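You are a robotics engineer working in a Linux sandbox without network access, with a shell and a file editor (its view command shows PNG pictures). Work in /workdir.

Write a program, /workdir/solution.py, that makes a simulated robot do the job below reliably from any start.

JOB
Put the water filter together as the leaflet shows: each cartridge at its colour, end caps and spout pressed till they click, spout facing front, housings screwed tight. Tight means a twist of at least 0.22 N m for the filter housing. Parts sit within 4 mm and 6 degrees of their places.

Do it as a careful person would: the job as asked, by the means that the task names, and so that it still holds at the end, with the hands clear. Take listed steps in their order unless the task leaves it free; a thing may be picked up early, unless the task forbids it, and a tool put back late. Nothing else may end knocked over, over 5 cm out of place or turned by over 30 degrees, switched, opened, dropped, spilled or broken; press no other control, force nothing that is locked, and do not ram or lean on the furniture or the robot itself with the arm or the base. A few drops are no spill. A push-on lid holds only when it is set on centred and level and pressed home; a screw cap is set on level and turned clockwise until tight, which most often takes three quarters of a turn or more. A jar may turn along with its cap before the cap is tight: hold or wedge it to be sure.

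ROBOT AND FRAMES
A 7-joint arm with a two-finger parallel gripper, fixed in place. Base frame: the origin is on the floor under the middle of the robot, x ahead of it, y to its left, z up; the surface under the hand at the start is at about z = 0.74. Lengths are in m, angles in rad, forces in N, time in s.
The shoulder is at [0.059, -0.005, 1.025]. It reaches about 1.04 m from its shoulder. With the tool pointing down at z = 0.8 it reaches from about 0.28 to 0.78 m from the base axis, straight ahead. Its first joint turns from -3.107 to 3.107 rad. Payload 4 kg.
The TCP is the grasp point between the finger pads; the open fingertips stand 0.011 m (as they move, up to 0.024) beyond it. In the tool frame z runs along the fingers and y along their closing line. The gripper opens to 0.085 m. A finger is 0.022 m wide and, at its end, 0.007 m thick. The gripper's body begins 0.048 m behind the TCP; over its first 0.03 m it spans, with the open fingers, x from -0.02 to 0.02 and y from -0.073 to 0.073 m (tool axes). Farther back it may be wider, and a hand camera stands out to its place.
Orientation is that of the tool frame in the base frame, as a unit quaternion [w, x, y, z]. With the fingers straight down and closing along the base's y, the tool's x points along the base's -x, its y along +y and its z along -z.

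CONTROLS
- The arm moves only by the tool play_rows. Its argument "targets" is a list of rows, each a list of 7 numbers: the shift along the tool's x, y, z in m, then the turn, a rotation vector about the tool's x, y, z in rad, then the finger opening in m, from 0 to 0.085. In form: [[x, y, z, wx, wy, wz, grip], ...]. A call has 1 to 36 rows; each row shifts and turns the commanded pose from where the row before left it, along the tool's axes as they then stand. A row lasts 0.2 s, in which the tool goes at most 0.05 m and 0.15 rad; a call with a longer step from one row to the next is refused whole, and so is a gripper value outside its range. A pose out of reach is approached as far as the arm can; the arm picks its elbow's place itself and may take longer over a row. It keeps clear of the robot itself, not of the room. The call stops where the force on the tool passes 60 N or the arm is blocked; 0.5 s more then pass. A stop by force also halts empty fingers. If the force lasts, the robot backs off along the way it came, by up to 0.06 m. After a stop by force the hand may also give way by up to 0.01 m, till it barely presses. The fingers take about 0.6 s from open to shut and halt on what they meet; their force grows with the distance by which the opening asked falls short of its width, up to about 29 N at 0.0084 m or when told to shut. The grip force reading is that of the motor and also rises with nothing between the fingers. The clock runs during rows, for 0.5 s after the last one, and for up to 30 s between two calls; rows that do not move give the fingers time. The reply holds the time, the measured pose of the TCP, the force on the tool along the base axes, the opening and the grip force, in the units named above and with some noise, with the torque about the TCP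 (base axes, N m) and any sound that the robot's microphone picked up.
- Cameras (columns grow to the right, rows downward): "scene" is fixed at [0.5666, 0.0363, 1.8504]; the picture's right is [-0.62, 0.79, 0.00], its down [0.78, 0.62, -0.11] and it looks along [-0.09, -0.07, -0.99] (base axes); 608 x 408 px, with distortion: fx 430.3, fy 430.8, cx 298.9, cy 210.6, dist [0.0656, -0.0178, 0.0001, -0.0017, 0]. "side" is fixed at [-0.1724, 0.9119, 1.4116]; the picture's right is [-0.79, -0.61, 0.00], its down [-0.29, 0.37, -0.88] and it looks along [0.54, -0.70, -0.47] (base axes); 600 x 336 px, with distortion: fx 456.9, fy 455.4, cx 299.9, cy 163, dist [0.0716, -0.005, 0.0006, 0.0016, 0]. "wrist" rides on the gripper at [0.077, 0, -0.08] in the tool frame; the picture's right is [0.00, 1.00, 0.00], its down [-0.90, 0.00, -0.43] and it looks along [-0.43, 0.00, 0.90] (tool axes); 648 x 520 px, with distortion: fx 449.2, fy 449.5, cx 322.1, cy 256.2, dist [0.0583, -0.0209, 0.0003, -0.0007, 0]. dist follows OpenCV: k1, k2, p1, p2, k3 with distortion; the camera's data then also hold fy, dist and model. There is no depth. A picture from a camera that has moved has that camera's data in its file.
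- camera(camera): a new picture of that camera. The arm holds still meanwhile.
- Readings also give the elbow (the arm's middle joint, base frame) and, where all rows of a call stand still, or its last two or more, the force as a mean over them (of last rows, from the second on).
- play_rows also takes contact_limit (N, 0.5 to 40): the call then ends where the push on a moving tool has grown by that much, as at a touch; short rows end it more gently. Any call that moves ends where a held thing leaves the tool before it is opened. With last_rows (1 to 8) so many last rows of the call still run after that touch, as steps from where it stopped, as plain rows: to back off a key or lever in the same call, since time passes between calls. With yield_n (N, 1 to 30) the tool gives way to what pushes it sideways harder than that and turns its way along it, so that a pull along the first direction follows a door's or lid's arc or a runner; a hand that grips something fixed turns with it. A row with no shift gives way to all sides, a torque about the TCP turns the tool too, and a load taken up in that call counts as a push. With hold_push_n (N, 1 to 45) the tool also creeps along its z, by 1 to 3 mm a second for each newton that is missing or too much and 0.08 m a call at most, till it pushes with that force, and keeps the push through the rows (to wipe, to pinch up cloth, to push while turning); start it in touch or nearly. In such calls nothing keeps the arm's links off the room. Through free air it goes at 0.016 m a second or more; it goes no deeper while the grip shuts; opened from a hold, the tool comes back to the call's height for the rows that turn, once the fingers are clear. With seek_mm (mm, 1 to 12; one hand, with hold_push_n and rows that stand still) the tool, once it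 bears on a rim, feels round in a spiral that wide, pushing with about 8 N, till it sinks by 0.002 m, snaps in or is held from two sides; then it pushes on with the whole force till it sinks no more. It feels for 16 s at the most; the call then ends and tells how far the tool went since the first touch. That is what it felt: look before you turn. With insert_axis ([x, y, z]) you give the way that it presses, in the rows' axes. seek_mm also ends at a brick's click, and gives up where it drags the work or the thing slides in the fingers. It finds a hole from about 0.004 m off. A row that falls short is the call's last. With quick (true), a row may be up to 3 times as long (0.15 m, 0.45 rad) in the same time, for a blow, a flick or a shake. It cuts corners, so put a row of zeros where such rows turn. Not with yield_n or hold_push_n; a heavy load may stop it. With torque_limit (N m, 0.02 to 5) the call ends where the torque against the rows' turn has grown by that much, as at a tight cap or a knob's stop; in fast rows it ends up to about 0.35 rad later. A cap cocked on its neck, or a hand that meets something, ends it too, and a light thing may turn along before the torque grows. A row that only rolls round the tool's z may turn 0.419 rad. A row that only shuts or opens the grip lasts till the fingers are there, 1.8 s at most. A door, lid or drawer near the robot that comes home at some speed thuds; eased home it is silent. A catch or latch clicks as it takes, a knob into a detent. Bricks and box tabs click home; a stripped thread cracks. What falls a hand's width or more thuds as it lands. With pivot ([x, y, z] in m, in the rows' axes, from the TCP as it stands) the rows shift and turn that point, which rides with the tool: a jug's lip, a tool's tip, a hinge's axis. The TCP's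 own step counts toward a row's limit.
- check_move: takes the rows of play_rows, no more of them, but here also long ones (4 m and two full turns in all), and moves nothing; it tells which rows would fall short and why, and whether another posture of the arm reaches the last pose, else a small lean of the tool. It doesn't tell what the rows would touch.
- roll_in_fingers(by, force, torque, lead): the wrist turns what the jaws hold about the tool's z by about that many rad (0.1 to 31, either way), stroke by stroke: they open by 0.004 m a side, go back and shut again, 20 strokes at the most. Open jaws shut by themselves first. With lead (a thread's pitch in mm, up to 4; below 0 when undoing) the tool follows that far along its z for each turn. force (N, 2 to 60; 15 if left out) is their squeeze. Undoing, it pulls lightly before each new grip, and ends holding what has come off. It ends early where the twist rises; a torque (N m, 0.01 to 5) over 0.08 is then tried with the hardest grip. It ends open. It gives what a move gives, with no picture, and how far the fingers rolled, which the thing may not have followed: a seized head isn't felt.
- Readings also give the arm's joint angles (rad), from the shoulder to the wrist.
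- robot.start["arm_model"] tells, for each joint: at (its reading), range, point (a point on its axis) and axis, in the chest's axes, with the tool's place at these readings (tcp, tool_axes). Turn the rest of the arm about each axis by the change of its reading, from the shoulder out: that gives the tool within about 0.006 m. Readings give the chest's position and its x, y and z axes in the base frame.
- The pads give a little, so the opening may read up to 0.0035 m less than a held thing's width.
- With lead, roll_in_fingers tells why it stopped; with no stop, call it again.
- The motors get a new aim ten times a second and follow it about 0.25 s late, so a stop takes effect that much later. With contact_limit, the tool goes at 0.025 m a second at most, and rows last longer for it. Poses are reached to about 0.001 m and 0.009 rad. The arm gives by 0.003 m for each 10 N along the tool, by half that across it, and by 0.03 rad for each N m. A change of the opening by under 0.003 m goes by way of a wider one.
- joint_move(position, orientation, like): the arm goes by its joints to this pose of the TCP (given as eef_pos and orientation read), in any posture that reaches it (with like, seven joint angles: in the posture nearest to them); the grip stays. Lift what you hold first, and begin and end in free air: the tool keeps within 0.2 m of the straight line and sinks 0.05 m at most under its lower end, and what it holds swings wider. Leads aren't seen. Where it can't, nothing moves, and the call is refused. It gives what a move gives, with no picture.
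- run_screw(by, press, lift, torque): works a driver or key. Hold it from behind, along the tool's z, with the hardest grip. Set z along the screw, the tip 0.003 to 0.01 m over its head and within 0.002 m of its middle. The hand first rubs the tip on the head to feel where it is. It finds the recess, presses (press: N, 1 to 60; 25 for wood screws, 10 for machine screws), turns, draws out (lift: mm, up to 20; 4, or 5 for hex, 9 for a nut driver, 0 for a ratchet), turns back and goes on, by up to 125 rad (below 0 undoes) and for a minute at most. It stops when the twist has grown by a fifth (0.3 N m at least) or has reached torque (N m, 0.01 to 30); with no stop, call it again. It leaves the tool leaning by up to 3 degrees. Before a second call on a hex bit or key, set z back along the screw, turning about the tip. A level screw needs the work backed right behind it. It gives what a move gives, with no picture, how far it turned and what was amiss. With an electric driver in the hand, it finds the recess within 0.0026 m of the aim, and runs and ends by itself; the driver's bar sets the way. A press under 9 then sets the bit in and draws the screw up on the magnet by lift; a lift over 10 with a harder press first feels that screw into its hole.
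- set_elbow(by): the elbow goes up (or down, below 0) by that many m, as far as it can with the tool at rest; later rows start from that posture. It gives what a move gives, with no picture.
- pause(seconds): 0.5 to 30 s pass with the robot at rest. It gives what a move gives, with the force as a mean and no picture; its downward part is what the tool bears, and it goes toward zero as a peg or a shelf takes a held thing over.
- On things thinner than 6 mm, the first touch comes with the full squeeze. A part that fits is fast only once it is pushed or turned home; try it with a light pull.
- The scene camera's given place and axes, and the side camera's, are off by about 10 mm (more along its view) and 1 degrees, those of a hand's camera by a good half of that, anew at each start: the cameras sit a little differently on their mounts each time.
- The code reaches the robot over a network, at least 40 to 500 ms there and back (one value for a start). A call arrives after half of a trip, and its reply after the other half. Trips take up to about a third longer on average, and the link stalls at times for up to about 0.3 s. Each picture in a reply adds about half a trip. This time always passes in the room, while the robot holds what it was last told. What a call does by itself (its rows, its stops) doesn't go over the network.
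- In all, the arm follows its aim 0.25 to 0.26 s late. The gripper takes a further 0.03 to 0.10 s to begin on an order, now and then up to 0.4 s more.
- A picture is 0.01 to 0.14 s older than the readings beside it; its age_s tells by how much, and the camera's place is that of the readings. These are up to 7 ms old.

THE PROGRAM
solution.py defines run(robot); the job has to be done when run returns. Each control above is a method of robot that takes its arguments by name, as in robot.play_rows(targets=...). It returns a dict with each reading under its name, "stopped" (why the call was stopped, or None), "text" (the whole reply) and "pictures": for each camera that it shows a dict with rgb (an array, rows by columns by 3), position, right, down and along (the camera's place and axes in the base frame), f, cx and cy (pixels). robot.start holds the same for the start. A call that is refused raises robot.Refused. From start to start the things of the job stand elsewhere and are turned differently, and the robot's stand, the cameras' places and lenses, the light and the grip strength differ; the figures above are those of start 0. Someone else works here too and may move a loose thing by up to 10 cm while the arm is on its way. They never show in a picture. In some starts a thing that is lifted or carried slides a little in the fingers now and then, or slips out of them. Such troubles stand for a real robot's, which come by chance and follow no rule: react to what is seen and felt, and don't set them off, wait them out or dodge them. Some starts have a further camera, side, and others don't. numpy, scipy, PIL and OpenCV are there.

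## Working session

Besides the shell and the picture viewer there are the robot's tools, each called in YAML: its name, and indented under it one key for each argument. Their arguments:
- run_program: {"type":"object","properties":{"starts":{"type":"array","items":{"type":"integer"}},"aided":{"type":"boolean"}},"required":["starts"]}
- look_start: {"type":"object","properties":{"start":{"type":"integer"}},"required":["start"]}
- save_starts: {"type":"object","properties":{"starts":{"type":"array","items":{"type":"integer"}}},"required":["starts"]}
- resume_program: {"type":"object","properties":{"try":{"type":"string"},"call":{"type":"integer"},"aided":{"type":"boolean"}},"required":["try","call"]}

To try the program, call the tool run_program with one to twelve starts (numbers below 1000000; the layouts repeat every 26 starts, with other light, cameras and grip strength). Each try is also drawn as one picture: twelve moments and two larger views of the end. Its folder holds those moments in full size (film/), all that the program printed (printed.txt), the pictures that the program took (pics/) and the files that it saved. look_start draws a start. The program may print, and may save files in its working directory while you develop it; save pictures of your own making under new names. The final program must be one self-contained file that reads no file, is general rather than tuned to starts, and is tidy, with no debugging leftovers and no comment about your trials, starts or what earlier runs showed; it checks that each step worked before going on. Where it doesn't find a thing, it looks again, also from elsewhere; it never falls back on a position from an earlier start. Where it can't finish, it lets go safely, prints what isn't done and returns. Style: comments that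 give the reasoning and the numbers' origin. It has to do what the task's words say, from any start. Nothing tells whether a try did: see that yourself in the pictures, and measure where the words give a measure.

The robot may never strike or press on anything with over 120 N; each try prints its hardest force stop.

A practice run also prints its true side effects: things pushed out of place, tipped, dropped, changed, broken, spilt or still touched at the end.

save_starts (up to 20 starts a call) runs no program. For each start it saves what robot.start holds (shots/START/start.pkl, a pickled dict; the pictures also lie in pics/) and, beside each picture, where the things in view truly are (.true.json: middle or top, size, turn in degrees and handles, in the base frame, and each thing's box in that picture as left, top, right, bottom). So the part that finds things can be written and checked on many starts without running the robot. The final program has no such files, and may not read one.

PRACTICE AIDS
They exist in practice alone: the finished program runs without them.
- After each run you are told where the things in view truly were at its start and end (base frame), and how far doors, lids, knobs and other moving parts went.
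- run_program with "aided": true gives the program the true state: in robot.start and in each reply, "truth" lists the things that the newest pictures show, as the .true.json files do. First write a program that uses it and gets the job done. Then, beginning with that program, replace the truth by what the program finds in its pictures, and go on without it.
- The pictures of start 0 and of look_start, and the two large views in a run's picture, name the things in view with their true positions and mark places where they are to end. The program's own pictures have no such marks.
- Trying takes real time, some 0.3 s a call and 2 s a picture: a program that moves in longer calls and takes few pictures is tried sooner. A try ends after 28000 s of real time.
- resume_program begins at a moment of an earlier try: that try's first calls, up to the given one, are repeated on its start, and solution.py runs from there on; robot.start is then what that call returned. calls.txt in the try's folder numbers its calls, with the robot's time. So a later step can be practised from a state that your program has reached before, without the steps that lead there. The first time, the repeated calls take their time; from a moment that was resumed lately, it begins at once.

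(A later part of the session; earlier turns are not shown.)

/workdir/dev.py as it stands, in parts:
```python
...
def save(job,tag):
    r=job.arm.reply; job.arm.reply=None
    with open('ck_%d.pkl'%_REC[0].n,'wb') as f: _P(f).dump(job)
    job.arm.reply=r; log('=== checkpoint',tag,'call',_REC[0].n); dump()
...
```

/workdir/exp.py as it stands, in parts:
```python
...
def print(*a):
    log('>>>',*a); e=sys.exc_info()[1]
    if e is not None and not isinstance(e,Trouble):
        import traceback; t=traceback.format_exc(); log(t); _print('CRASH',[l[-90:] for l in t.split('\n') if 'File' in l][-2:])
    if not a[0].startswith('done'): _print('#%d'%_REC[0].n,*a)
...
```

View /workdir/runs/034_start692/film.png

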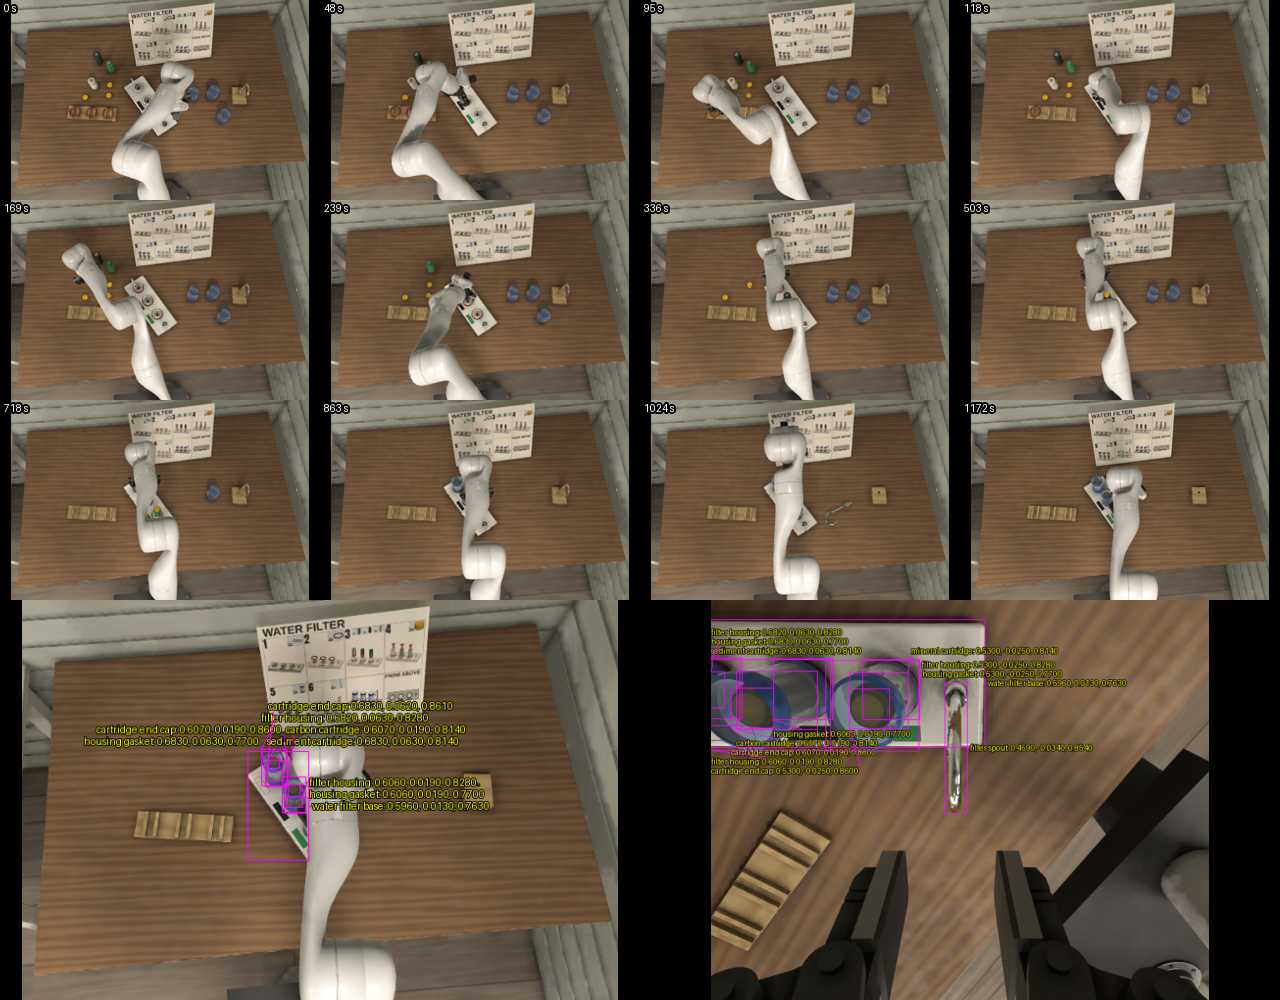

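run_program:
  starts: [854,881,908,935]

```text
start 854: the program ran to its end; ended at 889 s after 402 calls; force stops 0; side effects: none; picture: runs/035_start854/film.png
truly, at the start (base frame, m): water filter base middle [0.629, 0.012, 0.763], turned -62.0 degrees; housing gasket middle [0.463, 0.455, 0.758], turned -83.0 degrees; sediment cartridge middle [0.665, 0.348, 0.786], turned 117.0 degrees; housing gasket middle [0.474, 0.37, 0.758], turned -83.0 degrees; carbon cartridge middle [0.761, 0.394, 0.786], turned -77.0 degrees; housing gasket middle [0.484, 0.286, 0.758], turned -83.0 degrees; mineral cartridge middle [0.696, 0.235, 0.786], turned 156.0 degrees; cartridge end cap middle [0.734, 0.337, 0.747], turned -112.0 degrees; filter housing middle [0.439, -0.222, 0.795], turned -54.0 degrees; cartridge end cap middle [0.603, 0.321, 0.747], turned -71.0 degrees; filter housing middle [0.463, -0.327, 0.795], turned -90.0 degrees; cartridge end cap middle [0.602, 0.273, 0.747], turned -92.0 degrees; filter housing middle [0.667, -0.278, 0.795], turned -100.0 degrees; filter spout middle [0.667, -0.421, 0.831], turned -55.0 degrees; spout block middle [0.679, -0.412, 0.752], turned -55.0 degrees
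truly, at the end (base frame, m): water filter base middle [0.629, 0.012, 0.763], turned -62.0 degrees; housing gasket middle [0.665, -0.055, 0.77], turned -123.0 degrees; sediment cartridge middle [0.582, 0.1, 0.814], turned 100.0 degrees; housing gasket middle [0.623, 0.023, 0.77], turned -115.0 degrees; carbon cartridge middle [0.623, 0.022, 0.814], turned -64.0 degrees; housing gasket middle [0.582, 0.1, 0.77], turned -100.0 degrees; mineral cartridge middle [0.664, -0.055, 0.814], turned 123.0 degrees; cartridge end cap middle [0.664, -0.055, 0.861], turned -150.0 degrees; filter housing middle [0.582, 0.1, 0.828], turned -20.0 degrees; cartridge end cap middle [0.623, 0.022, 0.86], turned -104.0 degrees; filter housing middle [0.623, 0.023, 0.828], turned -55.0 degrees; cartridge end cap middle [0.582, 0.1, 0.86], turned -144.0 degrees; filter housing middle [0.665, -0.055, 0.828], turned -101.0 degrees; filter spout middle [0.672, -0.126, 0.854], turned -62.0 degrees; water filter leaflet middle [0.888, 0.002, 0.873], turned -88.0 degrees; spout block middle [0.679, -0.412, 0.752], turned -55.0 degrees
done: finding the parts
done: gasket at the white label
done: gasket at the black label
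done: gasket at the green label
done: cartridge at the white label
done: cartridge at the black label
done: cartridge at the green label
done: end cap at the white label
done: end cap at the black label
done: end cap at the green label
done: housing at the white label
done: housing at the black label
done: housing at the green label
done: spout
the filter is assembled

start 881: the program ran to its end; ended at 870 s after 391 calls; force stops 0; side effects: none; picture: runs/035_start881/film.png
truly, at the start (base frame, m): water filter base middle [0.531, 0.064, 0.763], turned -8.0 degrees; housing gasket middle [0.457, 0.453, 0.758], turned -116.0 degrees; sediment cartridge middle [0.704, 0.353, 0.786], turned 105.0 degrees; housing gasket middle [0.42, 0.377, 0.758], turned -116.0 degrees; carbon cartridge middle [0.745, 0.428, 0.786], turned -118.0 degrees; housing gasket middle [0.383, 0.3, 0.758], turned -116.0 degrees; mineral cartridge middle [0.629, 0.224, 0.786], turned -75.0 degrees; cartridge end cap middle [0.592, 0.458, 0.747], turned 97.0 degrees; filter housing middle [0.493, -0.14, 0.795], turned 21.0 degrees; cartridge end cap middle [0.653, 0.425, 0.747], turned -127.0 degrees; filter housing middle [0.39, -0.21, 0.795], turned -103.0 degrees; cartridge end cap middle [0.609, 0.339, 0.747], turned -74.0 degrees; filter housing middle [0.582, -0.112, 0.795], turned -101.0 degrees; filter spout middle [0.753, -0.238, 0.831], turned -77.0 degrees; gasket rest middle [0.42, 0.377, 0.748], turned -116.0 degrees
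truly, at the end (base frame, m): water filter base middle [0.531, 0.064, 0.763], turned -8.0 degrees; housing gasket middle [0.606, 0.054, 0.77], turned -94.0 degrees; sediment cartridge middle [0.432, 0.077, 0.814], turned 141.0 degrees; housing gasket middle [0.519, 0.066, 0.77], turned -110.0 degrees; carbon cartridge middle [0.519, 0.066, 0.814], turned 175.0 degrees; housing gasket middle [0.432, 0.078, 0.77], turned -108.0 degrees; mineral cartridge middle [0.607, 0.054, 0.814], turned -83.0 degrees; cartridge end cap middle [0.519, 0.066, 0.86], turned 60.0 degrees; filter housing middle [0.519, 0.066, 0.828], turned 34.0 degrees; cartridge end cap middle [0.607, 0.054, 0.86], turned -151.0 degrees; filter housing middle [0.432, 0.078, 0.828], turned -76.0 degrees; cartridge end cap middle [0.432, 0.077, 0.86], turned -98.0 degrees; filter housing middle [0.607, 0.054, 0.828], turned -88.0 degrees; filter spout middle [0.668, 0.018, 0.854], turned -7.0 degrees; water filter leaflet middle [0.888, 0.146, 0.873], turned -97.0 degrees; spout block middle [0.768, -0.235, 0.752], turned -77.0 degrees
done: finding the parts
done: gasket at the white label
done: gasket at the black label
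done: gasket at the green label
done: cartridge at the white label
done: cartridge at the black label
done: cartridge at the green label
done: end cap at the white label
done: end cap at the black label
done: end cap at the green label
done: housing at the white label
done: housing at the black label
done: housing at the green label
done: spout
the filter is assembled

start 908: the program ran to its end; ended at 956 s after 396 calls; force stops 0; side effects: none; picture: runs/035_start908/film.png
truly, at the start (base frame, m): water filter base middle [0.542, 0.052, 0.763], turned -172.0 degrees; housing gasket middle [0.42, 0.53, 0.758], turned -97.0 degrees; sediment cartridge middle [0.754, 0.362, 0.786], turned 147.0 degrees; housing gasket middle [0.409, 0.446, 0.758], turned -97.0 degrees; carbon cartridge middle [0.664, 0.553, 0.786], turned -117.0 degrees; housing gasket middle [0.398, 0.361, 0.758], turned -97.0 degrees; mineral cartridge middle [0.681, 0.209, 0.786], turned 91.0 degrees; cartridge end cap middle [0.537, 0.462, 0.747], turned -70.0 degrees; filter housing middle [0.44, -0.086, 0.795], turned -68.0 degrees; cartridge end cap middle [0.652, 0.462, 0.747], turned -21.0 degrees; filter housing middle [0.419, -0.181, 0.795], turned -116.0 degrees; cartridge end cap middle [0.56, 0.379, 0.747], turned -107.0 degrees; filter housing middle [0.717, -0.161, 0.795], turned -89.0 degrees; filter spout middle [0.618, -0.34, 0.831], turned -124.0 degrees; gasket rest middle [0.409, 0.446, 0.748], turned -97.0 degrees
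truly, at the end (base frame, m): water filter base middle [0.542, 0.052, 0.763], turned -172.0 degrees; housing gasket middle [0.466, 0.041, 0.77], turned -91.0 degrees; sediment cartridge middle [0.641, 0.065, 0.814], turned 155.0 degrees; housing gasket middle [0.554, 0.053, 0.77], turned -105.0 degrees; carbon cartridge middle [0.553, 0.054, 0.814], turned 160.0 degrees; housing gasket middle [0.641, 0.065, 0.77], turned -105.0 degrees; mineral cartridge middle [0.466, 0.042, 0.814], turned 83.0 degrees; cartridge end cap middle [0.553, 0.054, 0.86], turned -105.0 degrees; filter housing middle [0.641, 0.065, 0.828], turned -56.0 degrees; cartridge end cap middle [0.466, 0.042, 0.86], turned -106.0 degrees; filter housing middle [0.553, 0.053, 0.828], turned -87.0 degrees; cartridge end cap middle [0.641, 0.065, 0.86], turned -130.0 degrees; filter housing middle [0.466, 0.042, 0.828], turned -77.0 degrees; filter spout middle [0.397, 0.061, 0.854], turned -172.0 degrees
done: finding the parts
done: gasket at the white label
done: gasket at the black label
done: gasket at the green label
done: cartridge at the white label
done: cartridge at the black label
done: cartridge at the green label
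done: end cap at the white label
done: end cap at the black label
done: end cap at the green label
done: housing at the white label
done: housing at the black label
done: housing at the green label
done: spout
the filter is assembled

start 935: the program ran to its end; ended at 954 s after 378 calls; force stops 0; side effects: none; picture: runs/035_start935/film.png
truly, at the start (base frame, m): water filter base middle [0.507, -0.083, 0.763], turned 2.0 degrees; housing gasket middle [0.485, 0.42, 0.758], turned -103.0 degrees; sediment cartridge middle [0.699, 0.286, 0.786], turned -102.0 degrees; housing gasket middle [0.466, 0.337, 0.758], turned -103.0 degrees; carbon cartridge middle [0.692, 0.377, 0.786], turned -59.0 degrees; housing gasket middle [0.447, 0.255, 0.758], turned -103.0 degrees; mineral cartridge middle [0.687, 0.124, 0.786], turned 109.0 degrees; cartridge end cap middle [0.645, 0.32, 0.747], turned -97.0 degrees; filter housing middle [0.49, -0.239, 0.795], turned -64.0 degrees; cartridge end cap middle [0.677, 0.2, 0.747], turned 59.0 degrees; filter housing middle [0.393, -0.332, 0.795], turned -122.0 degrees; cartridge end cap middle [0.492, 0.144, 0.747], turned -85.0 degrees; filter housing middle [0.627, -0.269, 0.795], turned 113.0 degrees; filter spout middle [0.664, -0.407, 0.831], turned -88.0 degrees; water filter leaflet middle [0.837, -0.081, 0.873], turned -88.0 degrees; spout block middle [0.679, -0.407, 0.752], turned -88.0 degrees
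truly, at the end (base frame, m): water filter base middle [0.507, -0.083, 0.763], turned 2.0 degrees; housing gasket middle [0.584, -0.079, 0.77], turned -115.0 degrees; sediment cartridge middle [0.407, -0.086, 0.814], turned -85.0 degrees; housing gasket middle [0.495, -0.083, 0.77], turned -55.0 degrees; carbon cartridge middle [0.496, -0.083, 0.814], turned -57.0 degrees; housing gasket middle [0.408, -0.086, 0.77], turned -163.0 degrees; mineral cartridge middle [0.584, -0.08, 0.814], turned 66.0 degrees; cartridge end cap middle [0.584, -0.08, 0.86], turned -140.0 degrees; filter housing middle [0.495, -0.083, 0.828], turned -54.0 degrees; cartridge end cap middle [0.496, -0.083, 0.86], turned 32.0 degrees; filter housing middle [0.408, -0.086, 0.828], turned -95.0 degrees; cartridge end cap middle [0.407, -0.086, 0.86], turned -114.0 degrees; filter housing middle [0.583, -0.08, 0.828], turned 121.0 degrees; filter spout middle [0.65, -0.105, 0.854], turned 2.0 degrees; water filter leaflet middle [0.837, -0.081, 0.873], turned -88.0 degrees; spout block middle [0.678, -0.407, 0.752], turned -88.0 degrees
done: finding the parts
done: gasket at the white label
done: gasket at the black label
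done: gasket at the green label
done: cartridge at the white label
done: cartridge at the black label
done: cartridge at the green label
done: end cap at the white label
done: end cap at the black label
done: end cap at the green label
done: housing at the white label
done: housing at the black label
done: housing at the green label
done: spout
the filter is assembled
```

```bash
cd /workdir && cmp solution.py final_v2.py && echo same && python3 - <<'E'
from PIL import Image
import glob
fs=sorted(glob.glob('runs/035_start*/film.png'))
ims=[Image.open(f).convert('RGB') for f in fs]
print(fs,[i.size for i in ims])
cr=[i.crop((0,600,i.size[0],i.size[1])) for i in ims]
W=max(c.size[0] for c in cr);H=sum(c.size[1] for c in cr)
o=Image.new('RGB',(W,H));y=0
for c in cr:
    o.paste(c,(0,y));y+=c.size[1]
o.save('v/ends035.png')
E
grep -nE "open\(|truth|\.save\(|imwrite|np\.load|pickle|start [0-9]|trial|TODO|DEBUG" solution.py | head; grep -nE "^(import|from) " solution.py; python3 -m py_compile solution.py && echo compiles
```

```text
same
['runs/035_start854/film.png', 'runs/035_start881/film.png', 'runs/035_start908/film.png', 'runs/035_start935/film.png'] [(1280, 1000), (1280, 1000), (1280, 1000), (1280, 1000)]
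11:import re
12:from contextlib import suppress
13:from dataclasses import dataclass
14:from functools import lru_cache
15:from itertools import takewhile
16:from typing import NamedTuple
18:import cv2
19:import numpy as np
20:from scipy import ndimage
21:from scipy.optimize import least_squares
22:from scipy.spatial.transform import Rotation
compiles
```

View /workdir/v/ends035.png

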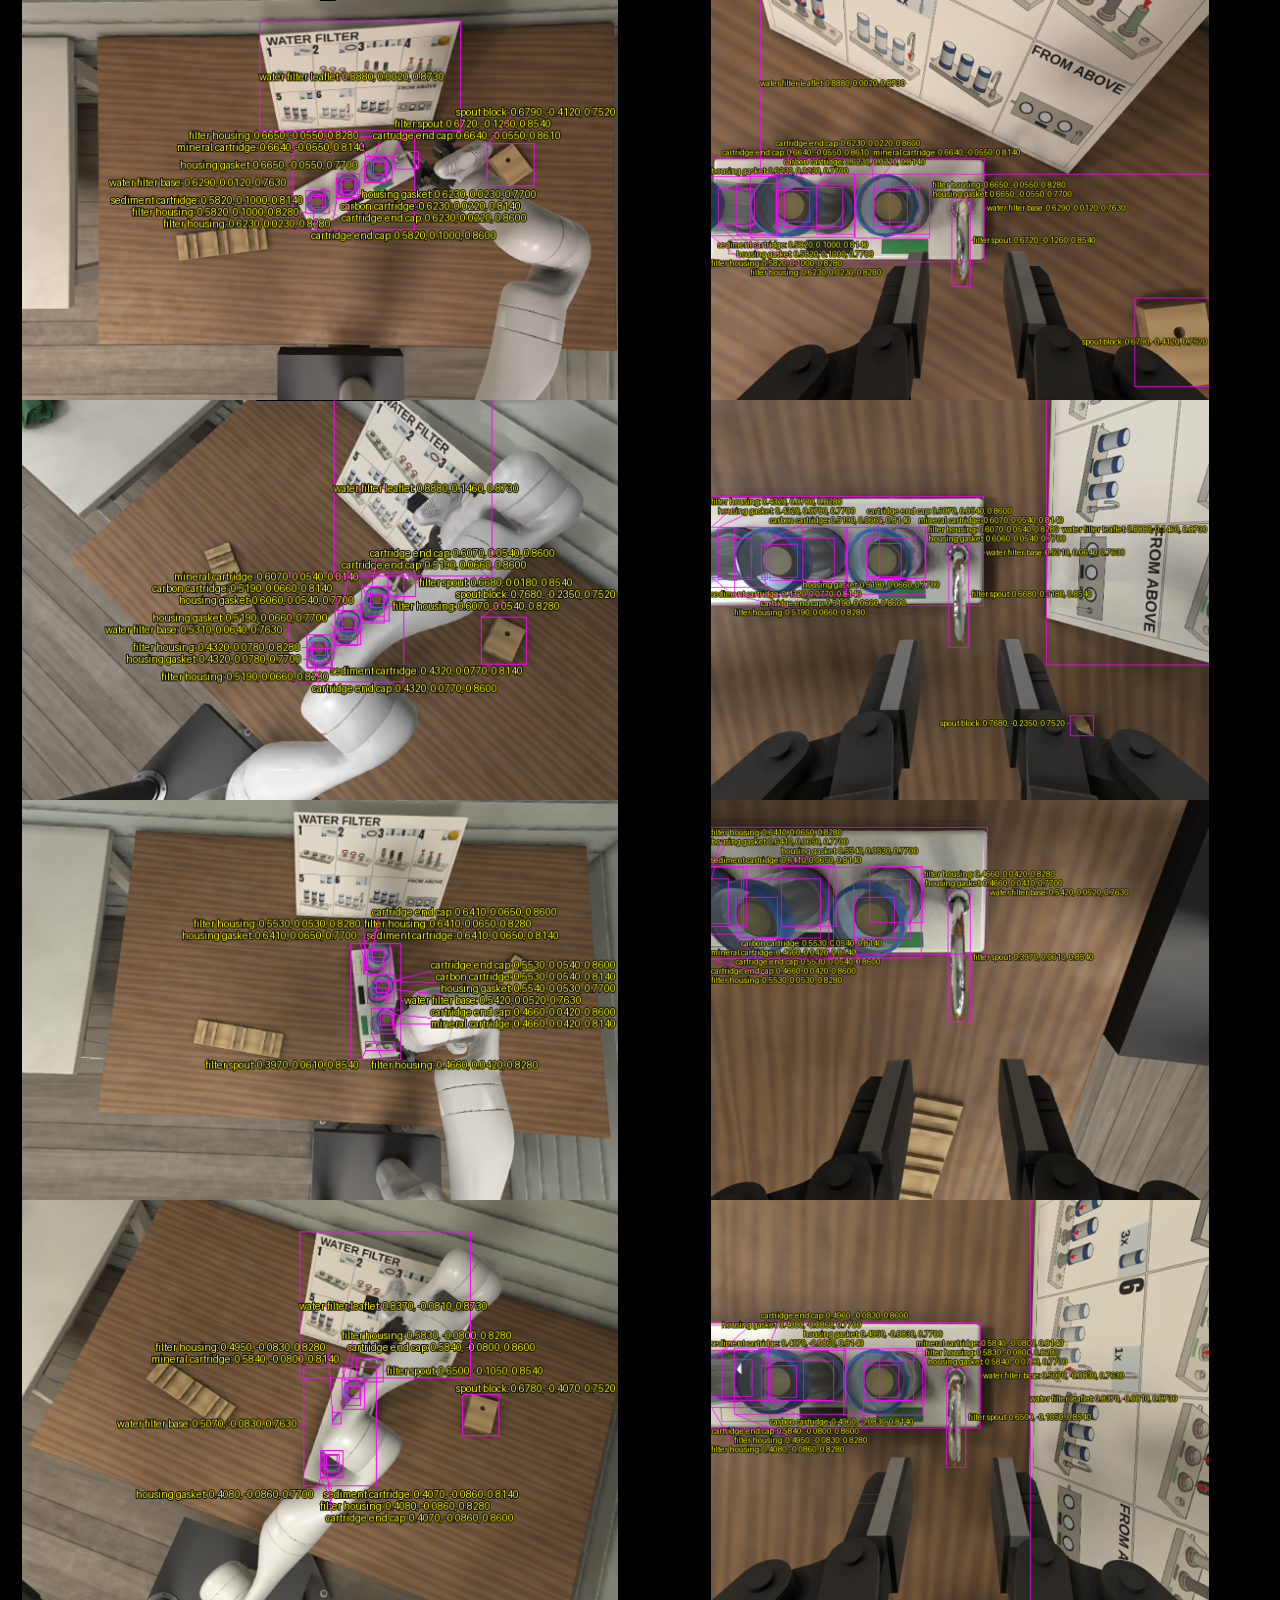

